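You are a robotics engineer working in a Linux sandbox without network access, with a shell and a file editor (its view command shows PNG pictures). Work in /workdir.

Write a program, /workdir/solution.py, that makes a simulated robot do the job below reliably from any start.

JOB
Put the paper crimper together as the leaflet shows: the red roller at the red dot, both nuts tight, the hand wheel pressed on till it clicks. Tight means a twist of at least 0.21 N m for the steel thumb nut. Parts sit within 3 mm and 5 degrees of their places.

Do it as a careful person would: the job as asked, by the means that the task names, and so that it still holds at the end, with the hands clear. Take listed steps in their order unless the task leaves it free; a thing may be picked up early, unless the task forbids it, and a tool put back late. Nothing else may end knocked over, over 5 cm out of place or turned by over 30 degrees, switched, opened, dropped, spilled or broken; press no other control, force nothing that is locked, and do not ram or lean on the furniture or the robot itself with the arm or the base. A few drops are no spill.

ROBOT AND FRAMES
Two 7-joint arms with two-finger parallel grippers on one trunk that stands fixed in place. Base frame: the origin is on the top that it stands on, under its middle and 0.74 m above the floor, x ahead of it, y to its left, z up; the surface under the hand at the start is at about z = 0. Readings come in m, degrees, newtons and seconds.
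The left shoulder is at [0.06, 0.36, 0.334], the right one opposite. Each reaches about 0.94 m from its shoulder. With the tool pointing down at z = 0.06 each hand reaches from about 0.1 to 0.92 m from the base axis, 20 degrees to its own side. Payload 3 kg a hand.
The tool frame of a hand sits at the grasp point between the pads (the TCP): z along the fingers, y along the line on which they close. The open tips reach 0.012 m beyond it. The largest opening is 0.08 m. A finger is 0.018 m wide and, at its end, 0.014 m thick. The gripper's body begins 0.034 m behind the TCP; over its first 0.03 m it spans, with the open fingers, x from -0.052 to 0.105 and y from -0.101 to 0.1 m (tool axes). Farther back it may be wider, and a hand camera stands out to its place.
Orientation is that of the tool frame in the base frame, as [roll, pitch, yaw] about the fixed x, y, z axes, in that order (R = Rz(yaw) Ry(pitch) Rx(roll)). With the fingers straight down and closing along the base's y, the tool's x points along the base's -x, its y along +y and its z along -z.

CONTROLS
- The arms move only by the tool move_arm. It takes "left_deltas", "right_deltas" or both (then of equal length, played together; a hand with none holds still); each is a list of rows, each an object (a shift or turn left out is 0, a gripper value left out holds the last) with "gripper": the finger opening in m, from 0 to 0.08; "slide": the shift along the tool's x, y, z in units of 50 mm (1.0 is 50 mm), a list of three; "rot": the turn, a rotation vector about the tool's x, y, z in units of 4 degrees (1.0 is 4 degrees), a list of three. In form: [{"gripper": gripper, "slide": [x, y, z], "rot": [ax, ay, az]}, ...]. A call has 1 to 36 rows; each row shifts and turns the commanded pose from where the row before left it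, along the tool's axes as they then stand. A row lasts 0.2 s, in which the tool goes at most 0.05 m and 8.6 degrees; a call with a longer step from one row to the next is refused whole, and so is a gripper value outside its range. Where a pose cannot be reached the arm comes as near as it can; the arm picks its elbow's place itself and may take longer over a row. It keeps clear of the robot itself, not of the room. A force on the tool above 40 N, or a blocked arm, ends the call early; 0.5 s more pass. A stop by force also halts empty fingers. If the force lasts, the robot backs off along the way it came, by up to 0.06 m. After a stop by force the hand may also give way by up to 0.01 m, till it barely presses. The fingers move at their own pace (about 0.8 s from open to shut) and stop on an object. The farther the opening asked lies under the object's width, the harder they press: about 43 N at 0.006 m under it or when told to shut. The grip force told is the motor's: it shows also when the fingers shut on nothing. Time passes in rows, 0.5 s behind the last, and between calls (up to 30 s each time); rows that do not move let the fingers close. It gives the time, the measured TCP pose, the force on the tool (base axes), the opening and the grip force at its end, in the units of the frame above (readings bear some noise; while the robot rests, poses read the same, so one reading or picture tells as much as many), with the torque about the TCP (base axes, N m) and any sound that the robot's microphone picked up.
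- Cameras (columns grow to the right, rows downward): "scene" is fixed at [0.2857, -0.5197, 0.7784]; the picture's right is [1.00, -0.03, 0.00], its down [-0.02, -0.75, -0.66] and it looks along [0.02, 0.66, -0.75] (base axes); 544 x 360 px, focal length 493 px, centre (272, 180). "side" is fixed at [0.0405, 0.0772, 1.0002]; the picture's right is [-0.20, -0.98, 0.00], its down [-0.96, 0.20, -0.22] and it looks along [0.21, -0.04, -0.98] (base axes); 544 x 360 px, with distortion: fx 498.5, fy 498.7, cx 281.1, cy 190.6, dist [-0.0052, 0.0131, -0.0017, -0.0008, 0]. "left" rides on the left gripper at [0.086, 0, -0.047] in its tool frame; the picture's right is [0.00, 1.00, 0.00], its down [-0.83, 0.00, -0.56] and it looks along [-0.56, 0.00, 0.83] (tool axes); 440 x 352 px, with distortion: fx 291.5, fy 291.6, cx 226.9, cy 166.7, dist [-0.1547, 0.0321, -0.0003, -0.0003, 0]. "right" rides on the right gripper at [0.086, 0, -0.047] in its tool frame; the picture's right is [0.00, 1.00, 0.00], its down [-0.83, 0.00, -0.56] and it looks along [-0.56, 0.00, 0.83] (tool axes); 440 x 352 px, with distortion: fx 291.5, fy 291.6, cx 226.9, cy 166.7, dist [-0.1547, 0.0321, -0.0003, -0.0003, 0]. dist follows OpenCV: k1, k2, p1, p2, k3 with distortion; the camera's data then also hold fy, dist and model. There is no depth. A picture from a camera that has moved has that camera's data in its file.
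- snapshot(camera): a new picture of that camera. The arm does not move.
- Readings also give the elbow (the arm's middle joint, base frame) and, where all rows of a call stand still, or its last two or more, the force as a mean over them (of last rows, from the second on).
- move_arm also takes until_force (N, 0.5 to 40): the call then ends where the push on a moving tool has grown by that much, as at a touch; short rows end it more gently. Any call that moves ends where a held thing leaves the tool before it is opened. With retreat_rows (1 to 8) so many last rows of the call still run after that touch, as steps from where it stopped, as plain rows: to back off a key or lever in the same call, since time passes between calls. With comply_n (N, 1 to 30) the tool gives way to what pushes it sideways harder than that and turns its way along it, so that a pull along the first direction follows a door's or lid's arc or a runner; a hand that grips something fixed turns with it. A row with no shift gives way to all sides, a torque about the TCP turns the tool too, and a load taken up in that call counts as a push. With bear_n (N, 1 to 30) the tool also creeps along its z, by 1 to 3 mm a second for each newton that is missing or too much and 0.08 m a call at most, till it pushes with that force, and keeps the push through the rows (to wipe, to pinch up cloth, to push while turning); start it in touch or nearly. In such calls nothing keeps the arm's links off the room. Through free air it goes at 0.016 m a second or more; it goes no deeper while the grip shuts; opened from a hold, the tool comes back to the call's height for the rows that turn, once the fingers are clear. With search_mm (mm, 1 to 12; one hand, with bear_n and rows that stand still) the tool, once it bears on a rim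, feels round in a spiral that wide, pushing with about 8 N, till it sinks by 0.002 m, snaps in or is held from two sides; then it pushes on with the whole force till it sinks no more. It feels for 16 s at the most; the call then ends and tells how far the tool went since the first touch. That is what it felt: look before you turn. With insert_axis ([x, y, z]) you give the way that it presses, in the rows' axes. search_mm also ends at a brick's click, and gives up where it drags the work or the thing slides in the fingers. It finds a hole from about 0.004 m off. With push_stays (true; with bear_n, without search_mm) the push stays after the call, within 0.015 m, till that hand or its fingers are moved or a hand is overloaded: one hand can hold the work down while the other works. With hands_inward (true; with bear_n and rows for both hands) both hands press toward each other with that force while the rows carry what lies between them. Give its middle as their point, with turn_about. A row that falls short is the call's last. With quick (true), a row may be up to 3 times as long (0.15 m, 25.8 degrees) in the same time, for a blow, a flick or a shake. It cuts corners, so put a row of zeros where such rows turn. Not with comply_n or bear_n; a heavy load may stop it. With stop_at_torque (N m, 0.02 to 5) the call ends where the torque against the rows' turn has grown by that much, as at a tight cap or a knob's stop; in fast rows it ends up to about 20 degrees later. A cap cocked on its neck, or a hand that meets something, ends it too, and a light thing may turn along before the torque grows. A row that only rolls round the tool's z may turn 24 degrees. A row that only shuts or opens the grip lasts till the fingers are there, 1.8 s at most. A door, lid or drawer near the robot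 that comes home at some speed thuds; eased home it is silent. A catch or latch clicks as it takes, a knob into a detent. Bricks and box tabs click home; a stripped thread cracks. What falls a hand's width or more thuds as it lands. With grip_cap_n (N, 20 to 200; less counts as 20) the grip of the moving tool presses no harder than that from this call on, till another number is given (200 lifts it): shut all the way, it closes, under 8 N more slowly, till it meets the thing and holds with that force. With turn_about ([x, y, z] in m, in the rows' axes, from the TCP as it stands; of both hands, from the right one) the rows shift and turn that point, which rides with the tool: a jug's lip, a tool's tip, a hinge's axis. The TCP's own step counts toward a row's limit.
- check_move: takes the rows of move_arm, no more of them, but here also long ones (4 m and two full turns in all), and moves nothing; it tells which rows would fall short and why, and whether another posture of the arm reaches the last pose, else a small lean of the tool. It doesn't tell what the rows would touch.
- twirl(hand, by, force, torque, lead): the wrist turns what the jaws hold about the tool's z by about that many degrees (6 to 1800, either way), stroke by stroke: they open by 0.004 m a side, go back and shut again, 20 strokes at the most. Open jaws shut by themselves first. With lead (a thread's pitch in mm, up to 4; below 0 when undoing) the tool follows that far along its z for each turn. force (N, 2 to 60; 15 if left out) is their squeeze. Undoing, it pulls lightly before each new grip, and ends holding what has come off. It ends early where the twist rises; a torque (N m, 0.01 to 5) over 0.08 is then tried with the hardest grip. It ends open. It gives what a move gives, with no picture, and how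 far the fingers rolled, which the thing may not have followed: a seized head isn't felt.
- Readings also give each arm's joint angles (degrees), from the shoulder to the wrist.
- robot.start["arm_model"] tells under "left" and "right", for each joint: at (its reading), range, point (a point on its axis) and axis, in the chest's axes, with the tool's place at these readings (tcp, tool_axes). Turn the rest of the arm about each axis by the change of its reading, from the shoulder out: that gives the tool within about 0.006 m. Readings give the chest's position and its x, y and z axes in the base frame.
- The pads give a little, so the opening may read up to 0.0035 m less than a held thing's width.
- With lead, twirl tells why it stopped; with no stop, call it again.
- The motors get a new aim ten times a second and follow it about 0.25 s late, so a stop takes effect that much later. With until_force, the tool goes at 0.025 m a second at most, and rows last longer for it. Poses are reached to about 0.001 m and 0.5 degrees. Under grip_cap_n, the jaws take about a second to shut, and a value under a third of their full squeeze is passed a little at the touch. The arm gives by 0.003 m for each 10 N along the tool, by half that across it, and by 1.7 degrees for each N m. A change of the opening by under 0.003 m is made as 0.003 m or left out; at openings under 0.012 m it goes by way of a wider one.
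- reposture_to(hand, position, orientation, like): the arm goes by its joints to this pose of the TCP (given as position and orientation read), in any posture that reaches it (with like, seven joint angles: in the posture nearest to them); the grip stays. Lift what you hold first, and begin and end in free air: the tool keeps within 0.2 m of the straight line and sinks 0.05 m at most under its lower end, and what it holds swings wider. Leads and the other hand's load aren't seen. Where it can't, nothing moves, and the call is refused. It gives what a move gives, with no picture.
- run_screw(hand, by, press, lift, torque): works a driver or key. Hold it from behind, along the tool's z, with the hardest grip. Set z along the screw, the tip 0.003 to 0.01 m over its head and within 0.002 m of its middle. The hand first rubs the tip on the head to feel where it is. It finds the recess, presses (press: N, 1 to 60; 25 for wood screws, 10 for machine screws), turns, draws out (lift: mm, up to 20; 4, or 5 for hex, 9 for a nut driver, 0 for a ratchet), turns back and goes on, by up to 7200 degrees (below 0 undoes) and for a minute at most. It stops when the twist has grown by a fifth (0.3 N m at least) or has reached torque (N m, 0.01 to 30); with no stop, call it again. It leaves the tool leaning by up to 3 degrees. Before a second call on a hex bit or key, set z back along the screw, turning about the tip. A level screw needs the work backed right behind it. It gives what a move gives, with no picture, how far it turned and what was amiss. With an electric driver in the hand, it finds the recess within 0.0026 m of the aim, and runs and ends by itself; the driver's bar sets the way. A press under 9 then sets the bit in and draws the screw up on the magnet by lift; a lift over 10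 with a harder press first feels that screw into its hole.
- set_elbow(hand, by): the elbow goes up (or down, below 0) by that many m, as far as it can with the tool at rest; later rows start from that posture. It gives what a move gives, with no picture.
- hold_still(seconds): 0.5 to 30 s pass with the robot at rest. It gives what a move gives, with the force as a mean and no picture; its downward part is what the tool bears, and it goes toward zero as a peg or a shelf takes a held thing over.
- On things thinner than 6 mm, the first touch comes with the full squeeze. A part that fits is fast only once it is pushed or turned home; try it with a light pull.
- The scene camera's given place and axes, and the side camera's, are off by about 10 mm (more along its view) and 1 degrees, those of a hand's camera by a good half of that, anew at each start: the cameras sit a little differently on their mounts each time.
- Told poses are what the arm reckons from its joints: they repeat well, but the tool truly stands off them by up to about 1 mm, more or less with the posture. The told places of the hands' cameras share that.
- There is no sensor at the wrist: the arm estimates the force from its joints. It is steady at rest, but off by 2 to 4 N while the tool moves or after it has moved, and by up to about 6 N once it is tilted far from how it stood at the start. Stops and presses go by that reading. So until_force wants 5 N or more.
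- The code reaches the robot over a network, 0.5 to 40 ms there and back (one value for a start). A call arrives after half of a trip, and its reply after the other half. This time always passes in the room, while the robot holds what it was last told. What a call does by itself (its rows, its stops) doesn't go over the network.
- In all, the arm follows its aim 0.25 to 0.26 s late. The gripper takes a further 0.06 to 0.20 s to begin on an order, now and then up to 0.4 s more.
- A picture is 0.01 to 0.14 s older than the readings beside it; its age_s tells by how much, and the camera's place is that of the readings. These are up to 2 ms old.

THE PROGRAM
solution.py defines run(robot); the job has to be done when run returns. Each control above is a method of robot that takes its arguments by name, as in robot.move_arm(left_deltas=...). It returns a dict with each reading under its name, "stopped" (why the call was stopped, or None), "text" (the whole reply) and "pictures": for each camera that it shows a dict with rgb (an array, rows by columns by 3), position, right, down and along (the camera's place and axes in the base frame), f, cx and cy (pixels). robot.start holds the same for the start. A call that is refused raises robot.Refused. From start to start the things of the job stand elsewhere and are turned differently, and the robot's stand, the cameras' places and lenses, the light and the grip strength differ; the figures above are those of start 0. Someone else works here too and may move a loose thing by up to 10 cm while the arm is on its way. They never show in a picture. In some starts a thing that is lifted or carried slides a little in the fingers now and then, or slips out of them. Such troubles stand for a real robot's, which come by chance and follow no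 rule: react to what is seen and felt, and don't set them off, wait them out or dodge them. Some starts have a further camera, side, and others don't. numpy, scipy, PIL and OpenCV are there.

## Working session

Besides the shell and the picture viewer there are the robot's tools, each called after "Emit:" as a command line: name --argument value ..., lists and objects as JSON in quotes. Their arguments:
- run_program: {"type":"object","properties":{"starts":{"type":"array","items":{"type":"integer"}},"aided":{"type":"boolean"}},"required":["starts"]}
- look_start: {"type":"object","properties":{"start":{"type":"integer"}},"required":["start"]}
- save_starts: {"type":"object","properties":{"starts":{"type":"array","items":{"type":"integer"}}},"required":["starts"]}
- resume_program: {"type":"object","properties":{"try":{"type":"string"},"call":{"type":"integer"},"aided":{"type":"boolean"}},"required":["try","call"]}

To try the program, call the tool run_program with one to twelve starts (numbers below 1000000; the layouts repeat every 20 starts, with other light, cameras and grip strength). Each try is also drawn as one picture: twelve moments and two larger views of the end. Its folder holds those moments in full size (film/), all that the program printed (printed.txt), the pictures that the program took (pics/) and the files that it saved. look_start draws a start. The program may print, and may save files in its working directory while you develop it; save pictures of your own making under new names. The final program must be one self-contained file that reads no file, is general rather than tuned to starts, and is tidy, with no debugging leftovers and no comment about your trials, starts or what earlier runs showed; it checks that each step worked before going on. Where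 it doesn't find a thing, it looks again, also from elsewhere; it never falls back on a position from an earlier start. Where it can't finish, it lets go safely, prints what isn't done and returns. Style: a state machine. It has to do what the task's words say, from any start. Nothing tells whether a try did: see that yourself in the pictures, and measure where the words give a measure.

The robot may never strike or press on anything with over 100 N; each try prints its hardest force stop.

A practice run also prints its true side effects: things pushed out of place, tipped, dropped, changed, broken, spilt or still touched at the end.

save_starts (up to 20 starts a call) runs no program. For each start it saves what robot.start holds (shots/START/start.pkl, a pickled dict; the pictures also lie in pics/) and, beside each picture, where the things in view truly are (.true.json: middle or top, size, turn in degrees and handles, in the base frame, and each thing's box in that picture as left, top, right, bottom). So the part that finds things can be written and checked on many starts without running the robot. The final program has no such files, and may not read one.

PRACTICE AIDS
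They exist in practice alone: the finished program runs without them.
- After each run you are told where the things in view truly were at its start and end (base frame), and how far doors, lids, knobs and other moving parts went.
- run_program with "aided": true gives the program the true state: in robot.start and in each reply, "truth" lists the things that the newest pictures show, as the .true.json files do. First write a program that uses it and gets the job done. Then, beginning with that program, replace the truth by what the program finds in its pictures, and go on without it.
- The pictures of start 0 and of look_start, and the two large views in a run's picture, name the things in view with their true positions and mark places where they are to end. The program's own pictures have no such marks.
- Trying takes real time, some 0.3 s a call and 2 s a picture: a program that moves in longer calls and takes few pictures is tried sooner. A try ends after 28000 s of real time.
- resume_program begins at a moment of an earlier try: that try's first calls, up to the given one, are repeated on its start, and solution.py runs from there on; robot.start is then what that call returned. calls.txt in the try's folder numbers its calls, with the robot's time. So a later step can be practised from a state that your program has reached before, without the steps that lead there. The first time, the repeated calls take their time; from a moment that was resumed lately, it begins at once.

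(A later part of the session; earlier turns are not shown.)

View /workdir/v/m.png

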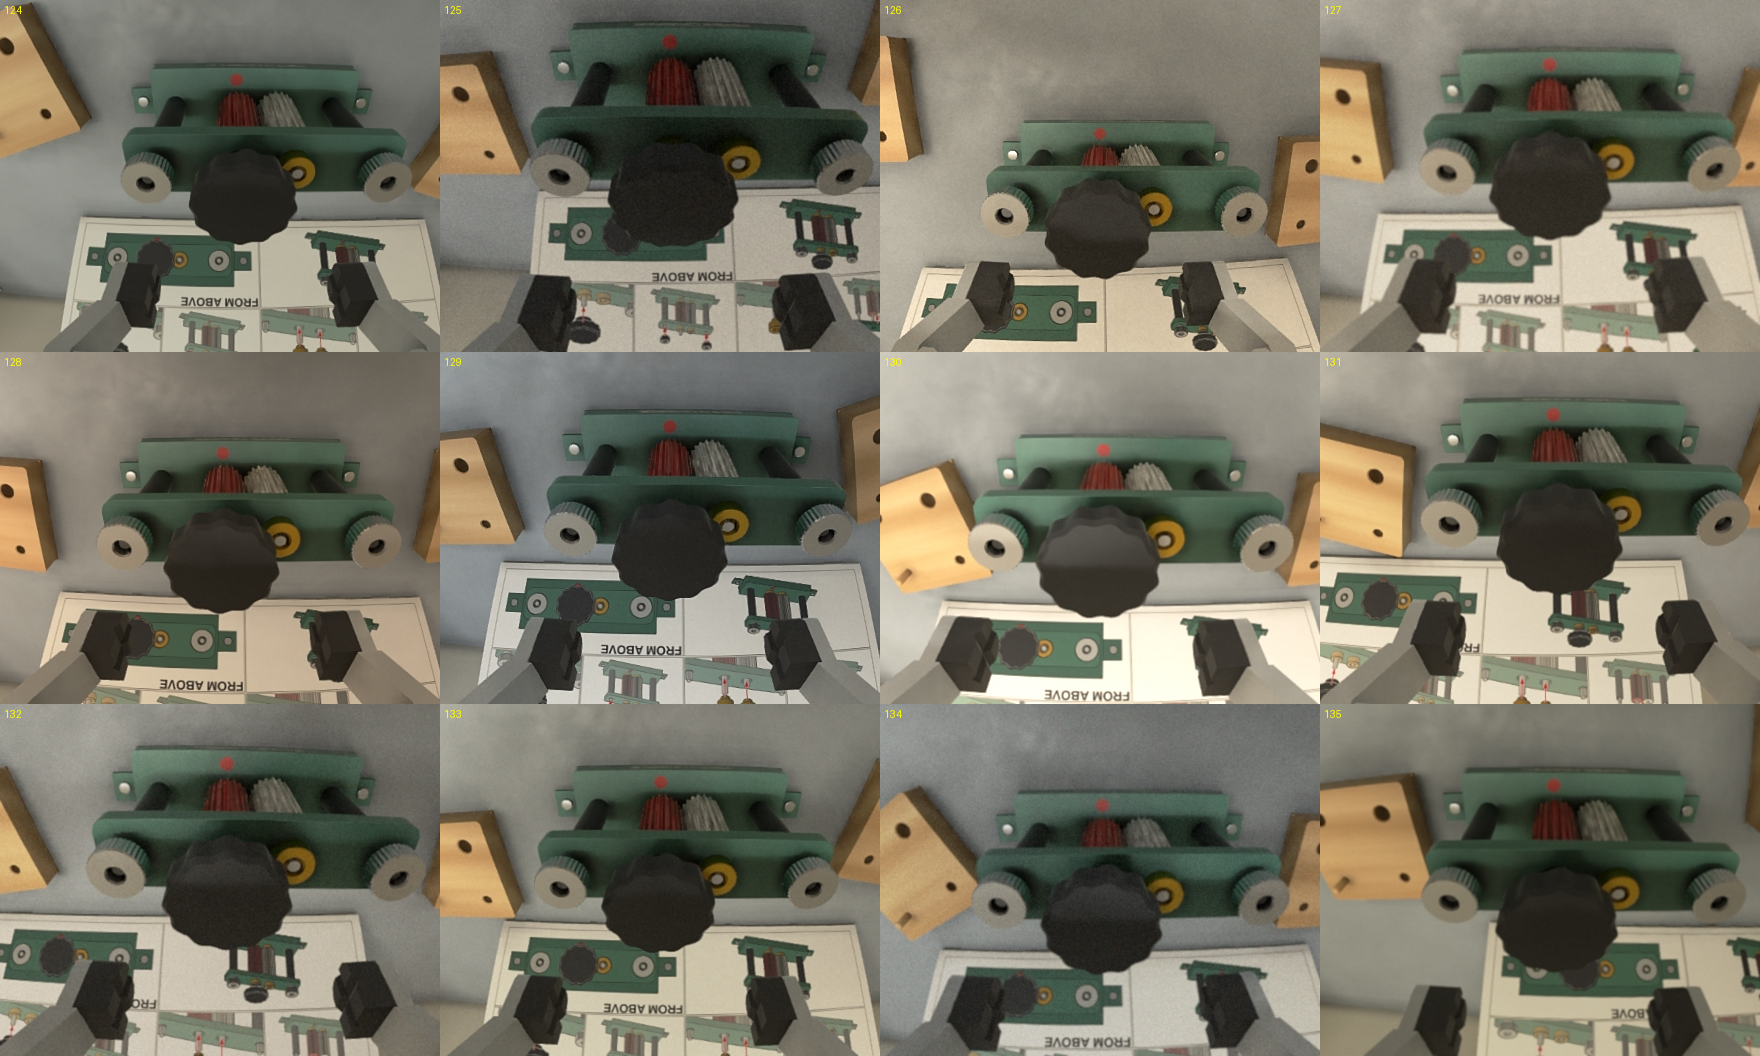

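```bash
cd /workdir && cmp solution.py runs/066_start135/solution.py && echo same; grep -n -i "truth\|debug\|pickle\|imwrite\|\.save(\|todo\|trial\|earlier run\|start [0-9]\|aided" solution.py; grep -n "#" solution.py | cut -c1-150 | head -80; sed -n '/    def lay(self)/,$p' solution.py
```

```text
same
1720:            trial = [replace(slab) for slab in slabs]
1721:            fit(trial, [on_floor()] * len(trial), [view for view in views if view.mount is mount], trial,
1723:        fit(trial, [on_floor()] * len(trial), views, trial)
1724:        for slab in trial:
1725:            slab.score = agreement(slab, views, trial)
1726:        if trial[0].score < BELIEVED:
1728:        self.base = replace(trial[0], fixed=True)
1729:        self.things = [self.base] + [slab for slab in trial[1:] if slab.score > BELIEVED]
1745:            trial, clear = replace(thing), best_views(thing, clear, others, 5)
1746:            fit([trial], [on_floor()], clear, others)
1747:            score = likeness(trial, clear, others)
1748:            if score < SUSPECTED / 2 or max(score, agreement(trial, clear, others)) < 0.9 * SUSPECTED:
1751:                thing.pose = trial.pose
1759:            trials = [replace(home, pose=home.pose.shifted(rise * MM * Z))
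1761:            for trial in trials:
1762:                trial.score = seating(trial, views, self.things)
1763:            part = max(trials, key=lambda trial: trial.score)
1855:    trial, views = replace(thing), best_views(thing, views, others, 5)
1857:    fit([trial], [freedom(np.eye(3) * 1.5 * MM, [X, Y])], views, others)
1858:    return likeness(trial, views, others) if trial.pose.apart(thing.pose)[0] < 3 * MM else 0.0
113:# ---------------------------------------------------------------- settings
115:AREA = ((0.09, 0.72), (-0.32, 0.54))    # where parts are looked for
116:WIDE_AREA = ((0.0, 0.72), (-0.6, 0.64))     # and where, if one stays lost
117:KIT_REACH = 0.33                        # how far to the right of the base its own parts are laid out
118:NEAREST_WALLS = (0.65, 0.53)            # kept to until the walls have been seen
120:FAINT = 0.025                           # the brightness step per pixel from which an edge counts
122:SUSPECTED, BELIEVED, SURE = 0.24, 0.38, 0.55    # how well the pictures bear a thing out
125:TRAVEL_LEVEL = 0.175                    # above the finished crimper
127:# Where room is short, a swing starts and ends so much higher, and so much nearer to the open middle.
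130:STRETCHED, FOLDED = 28, 145             # the bends of an elbow between which it is at ease
131:AWKWARD = 5.0                           # the cost from which a grasp is better avoided
132:DEAR = 16.0                             # the cost from which a plan is not used
133:BUMP = 15                               # N, the push at which a hand that comes down stops
136:# The place, the yaw and the elbow's swivel of a hand that is out of the way.
138:# The elbow's swivel, and x, y and yaw of the hand, for the pictures of the whole bench.
142:# Further stops of the right hand, for a part that may have rolled far.
144:# The hand's height and pitch on such a round; each new search takes the next of these.
148:# ---------------------------------------------------------------- pictures
295:# ---------------------------------------------------------------- the parts
446:# The base's x runs from the red roller's hole to the other one.
460:SHAFT = 20 * MM         # how far a roller's shaft goes into a hole
500:# ---------------------------------------------------------------- fitting shapes to pictures
648:# ---------------------------------------------------------------- finding things
971:# ---------------------------------------------------------------- the arms
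973:# Balls that cover an arm, as (along the link, along its joint's axis, 0, radius):
974:# three behind the tool, seven back from the wrist, three at the elbow, eight from the shoulder.
1180:# ---------------------------------------------------------------- keeping clear
1190:FAR = 20 * MM           # gaps are told up to this
1327:# ---------------------------------------------------------------- choosing a grasp
1329:# Where a round part may be held: the height and the radius of a band in mm, and a cost.
1333:# Where between the pads it may lie: how far toward the tips and how far across them in mm, and a cost.
1336:SLIGHT = 0.15           # a gain in cost that is not worth a search
1558:# ---------------------------------------------------------------- travelling
1640:# ---------------------------------------------------------------- what is known of the bench
1656:# The leaflet's steps in their order; within a step the order is free.
1869:# ---------------------------------------------------------------- deciding what to do next
2056:# ---------------------------------------------------------------- the job
2058:PATIENCE = 8            # setbacks or detours without progress after which the job is given up
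2059:SEATED = 2 * MM         # how far over its seat a part may rest
2060:TOUCH = 7               # N
2061:TIGHT = 0.21            # N m
2062:THREAD = 1.25 * MM      # the pitch of the studs
2063:# Where to tap for a hole, in the base's axes: mostly away from the red roller, which is easily pushed over.
2099:    # -- helpers
2254:    # -- finding out
2331:    # -- fetching a part
2366:        # The pads centre the part and square it to themselves; in their plane it stays as it was.
2405:    # -- putting it in its place
2493:    # -- when something goes wrong, and at the end
    def lay(self):
        """Sets the part down on the table, or in a hole of a parts block."""
        arm, put = self.arm, self.plan.put
        descend(arm, put, 0.015 if self.held.shape.is_small else 0.01 + SHAFT)
        arm.feel(self.tool_for(put.thing).shifted(-3 * MM * Z), 2 * MM, until_force=TOUCH - 1)
        if self.held.shape in ROLLERS:
            self.tap_round()
        thing = self.let_go()
        self.back_off(thing)
        thing.inspected, thing.score = False, 0.0
        if thing.foot < 5 * MM:
            thing.pose = settled(thing.shape, thing.pose).pose
        self.suspect = thing
        return self.survey if self.jostled else self.inspect

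    # -- putting it in its place

    def insert(self):
        """Lowers the part into its seat, and feels round for it where it rests too high."""
        arm, put, seat = self.arm, self.plan.put, self.errand.seat
        part = self.bench.seated(seat)
        self.doubts.pop(seat, None)
        standing = np.vstack([thing.skin for thing in self.bench.things if thing.fixed and thing.shape is not LEAFLET])
        entry = standing[level_gaps(standing, part.skin) < 3 * MM, 2].max() - part.foot - seat.slack * MM
        descend(arm, put, entry + 0.025)
        arm.feel(self.tool_for(put.thing).shifted((entry + 0.012) * Z), 5 * MM, until_force=BUMP)
        goal = self.tool_for(put.thing)
        if seat.shape is IDLER:
            self.pass_red_roller(goal)
        stride = (2 if entry < 0.04 or seat.shape in ROLLERS else 4) * MM
        arm.feel(goal.shifted(-6 * MM * Z), stride, until_force=TOUCH)
        by_shaft = seat.shape in ROLLERS and self.hold.width < seat.shape.radius
        if not (self.tap_round() if by_shaft else self.rub_round(stride)):
            self.jostled = True
            raise Setback(f"the {seat.label} does not go in")
        return self.fastening()

    def screw(self):
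        """Runs the nut down its stud till it resists or must be down."""
        arm, nut = self.arm, self.plan.thing
        if self.held:
            self.let_go()
            self.firm = self.pulls = 0
        way = (nut.pose.p - self.bench.seated(self.errand.seat).pose.p)[2]
        turns, stopped = arm.twirl(2.0 if way > THREAD else 1.0, THREAD, 1.4 * TIGHT, self.plan.put.opening)
        nut.pose = nut.pose.shifted(-np.clip(way, 0.0, turns * THREAD) * Z)
        self.to_nut()
        return self.tighten if stopped or way < THREAD else self.screw

    def tighten(self):
        """Pulls at the nut till it has twice stood more than the twist that counts as tight."""
        twists = []
        for twist in self.twists():
            twists.append(twist)
            self.firm += twist > 1.2 * TIGHT
            if self.firm == 2:
                break
        self.pulls += 1
        if self.firm < 2 and self.pulls < PATIENCE:
            return self.screw if np.mean(twists) < TIGHT / 3 else self.tighten
        if self.firm < 2:
            self.doubts[self.errand.seat] = "a thumb nut slipped in the fingers before it stood the twist asked for"
        self.back_off(self.plan.thing)
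        return self.verify

    def press(self):
        """Presses the hand wheel on till it clicks, if need be with the fingertips."""
        arm = self.arm
        for force in (20, 28):
            if not self.clicked():
                arm.feel(arm.aim.shifted(-0.016 * Z), 1.5 * MM, until_force=force)
        thing = self.let_go()
        self.back_off(thing)
        if not self.clicked():
            arm.grip(0.0)
            top = Pose(thing.pose.p + (thing.shape.half + 0.012) * Z, swing(arm.aim.axis, -Z) @ arm.aim.R)
            arm.move(top.shifted(0.01 * Z))
            arm.feel(top.shifted(-0.016 * Z), 1.5 * MM, until_force=33)
            self.back_off(thing)
        if not self.clicked():
            self.doubts[self.errand.seat] = "the hand wheel was pressed hard, but no click was heard"
        return self.verify

    def release(self):
        self.back_off(self.let_go())
        return self.verify

    def verify(self):
        """Looks whether the part sits in its place."""
        thing, seat, bench = self.plan.thing, self.errand.seat, self.bench
        part, views = bench.seated(seat), [self.arm.look()]
        thing.pose = part.pose
        is_seated = self.sits(thing, views)
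        bench.things.remove(thing)
        if not is_seated:
            raise Setback(f"the {seat.label} is not in its place")
        bench.things.append(part)
        bench.look_for_dot(views)
        print(f"{seat.label}: in place")
        if (count := sum(map(bool, map(bench.occupant, SEATS)))) > self.furthest:
            self.furthest, self.setbacks, self.detours = count, 0, 0
        return self.choose

    # -- when something goes wrong, and at the end

    def recover(self):
        """Frees the hand, laying aside what it holds, and has the bench looked at again."""
        arm, bench = self.arm, self.bench
        if self.held and self.still_holding():
            thing, pick = self.held_now(), self.plan.pick
            if flat(arm.tool.p - pick.tool.p) < 0.01 and arm.tool.apart(pick.tool)[1] < 3 and not arm.shuns(pick.tool):
                arm.failed.append(pick.tool)
                self.errand = Errand(replace(self.plan, put=pick))
                return self.lay
            tilt = angle_between(pick.thing.axis, Z) if thing.shape.is_round else 0.0
            put = first(best_stance(arm, Goals(goals).candidates(self.hold, bench.around()))
                        for goals in (table_goals(bench, thing, [(tilt, 0.0)]), [(pick.thing, 0.0)]))
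            if put is None:
                return self.give_up
            self.errand = Errand(replace(self.plan, put=put))
            return self.carry
        self.held = None
        if arm.tool.p[2] < TRAVEL_LEVEL:
            arm.grip(max(arm.opening, self.plan.pick.opening if self.errand else 0.0))
            arm.feel(arm.aim.shifted(0.04 * Z), 5 * MM, until_force=BUMP)
        return self.survey if bench.base else self.begin

    def give_up(self):
        """Sets down what is in the hand, as softly as can be."""
        arm = self.arm
        try:
            if self.held and self.still_holding():
                arm.feel(arm.aim.shifted(-self.held_now().foot * Z), 4 * MM, until_force=TOUCH)
                self.back_off(self.let_go())
        except self.troubles as trouble:
            print(f"give_up: {trouble}")
        return self.finish

    def finish(self):
        """Takes the hands away and tells how the job stands."""
        for arm in (self.arm, self.arm.twin):
            try:
                self.park(arm)
            except self.troubles as trouble:
                print(f"finish: {trouble}")
        missing = [seat.label for seat in SEATS if not (self.bench.base and self.bench.occupant(seat))]
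        print(f"Not done: {', '.join(missing)}." if missing else "The crimper is put together.")
        for doubt in self.doubts.values():
            print(f"Not confirmed: {doubt}.")
        return None


def run(robot):
    Job(robot).run()
```

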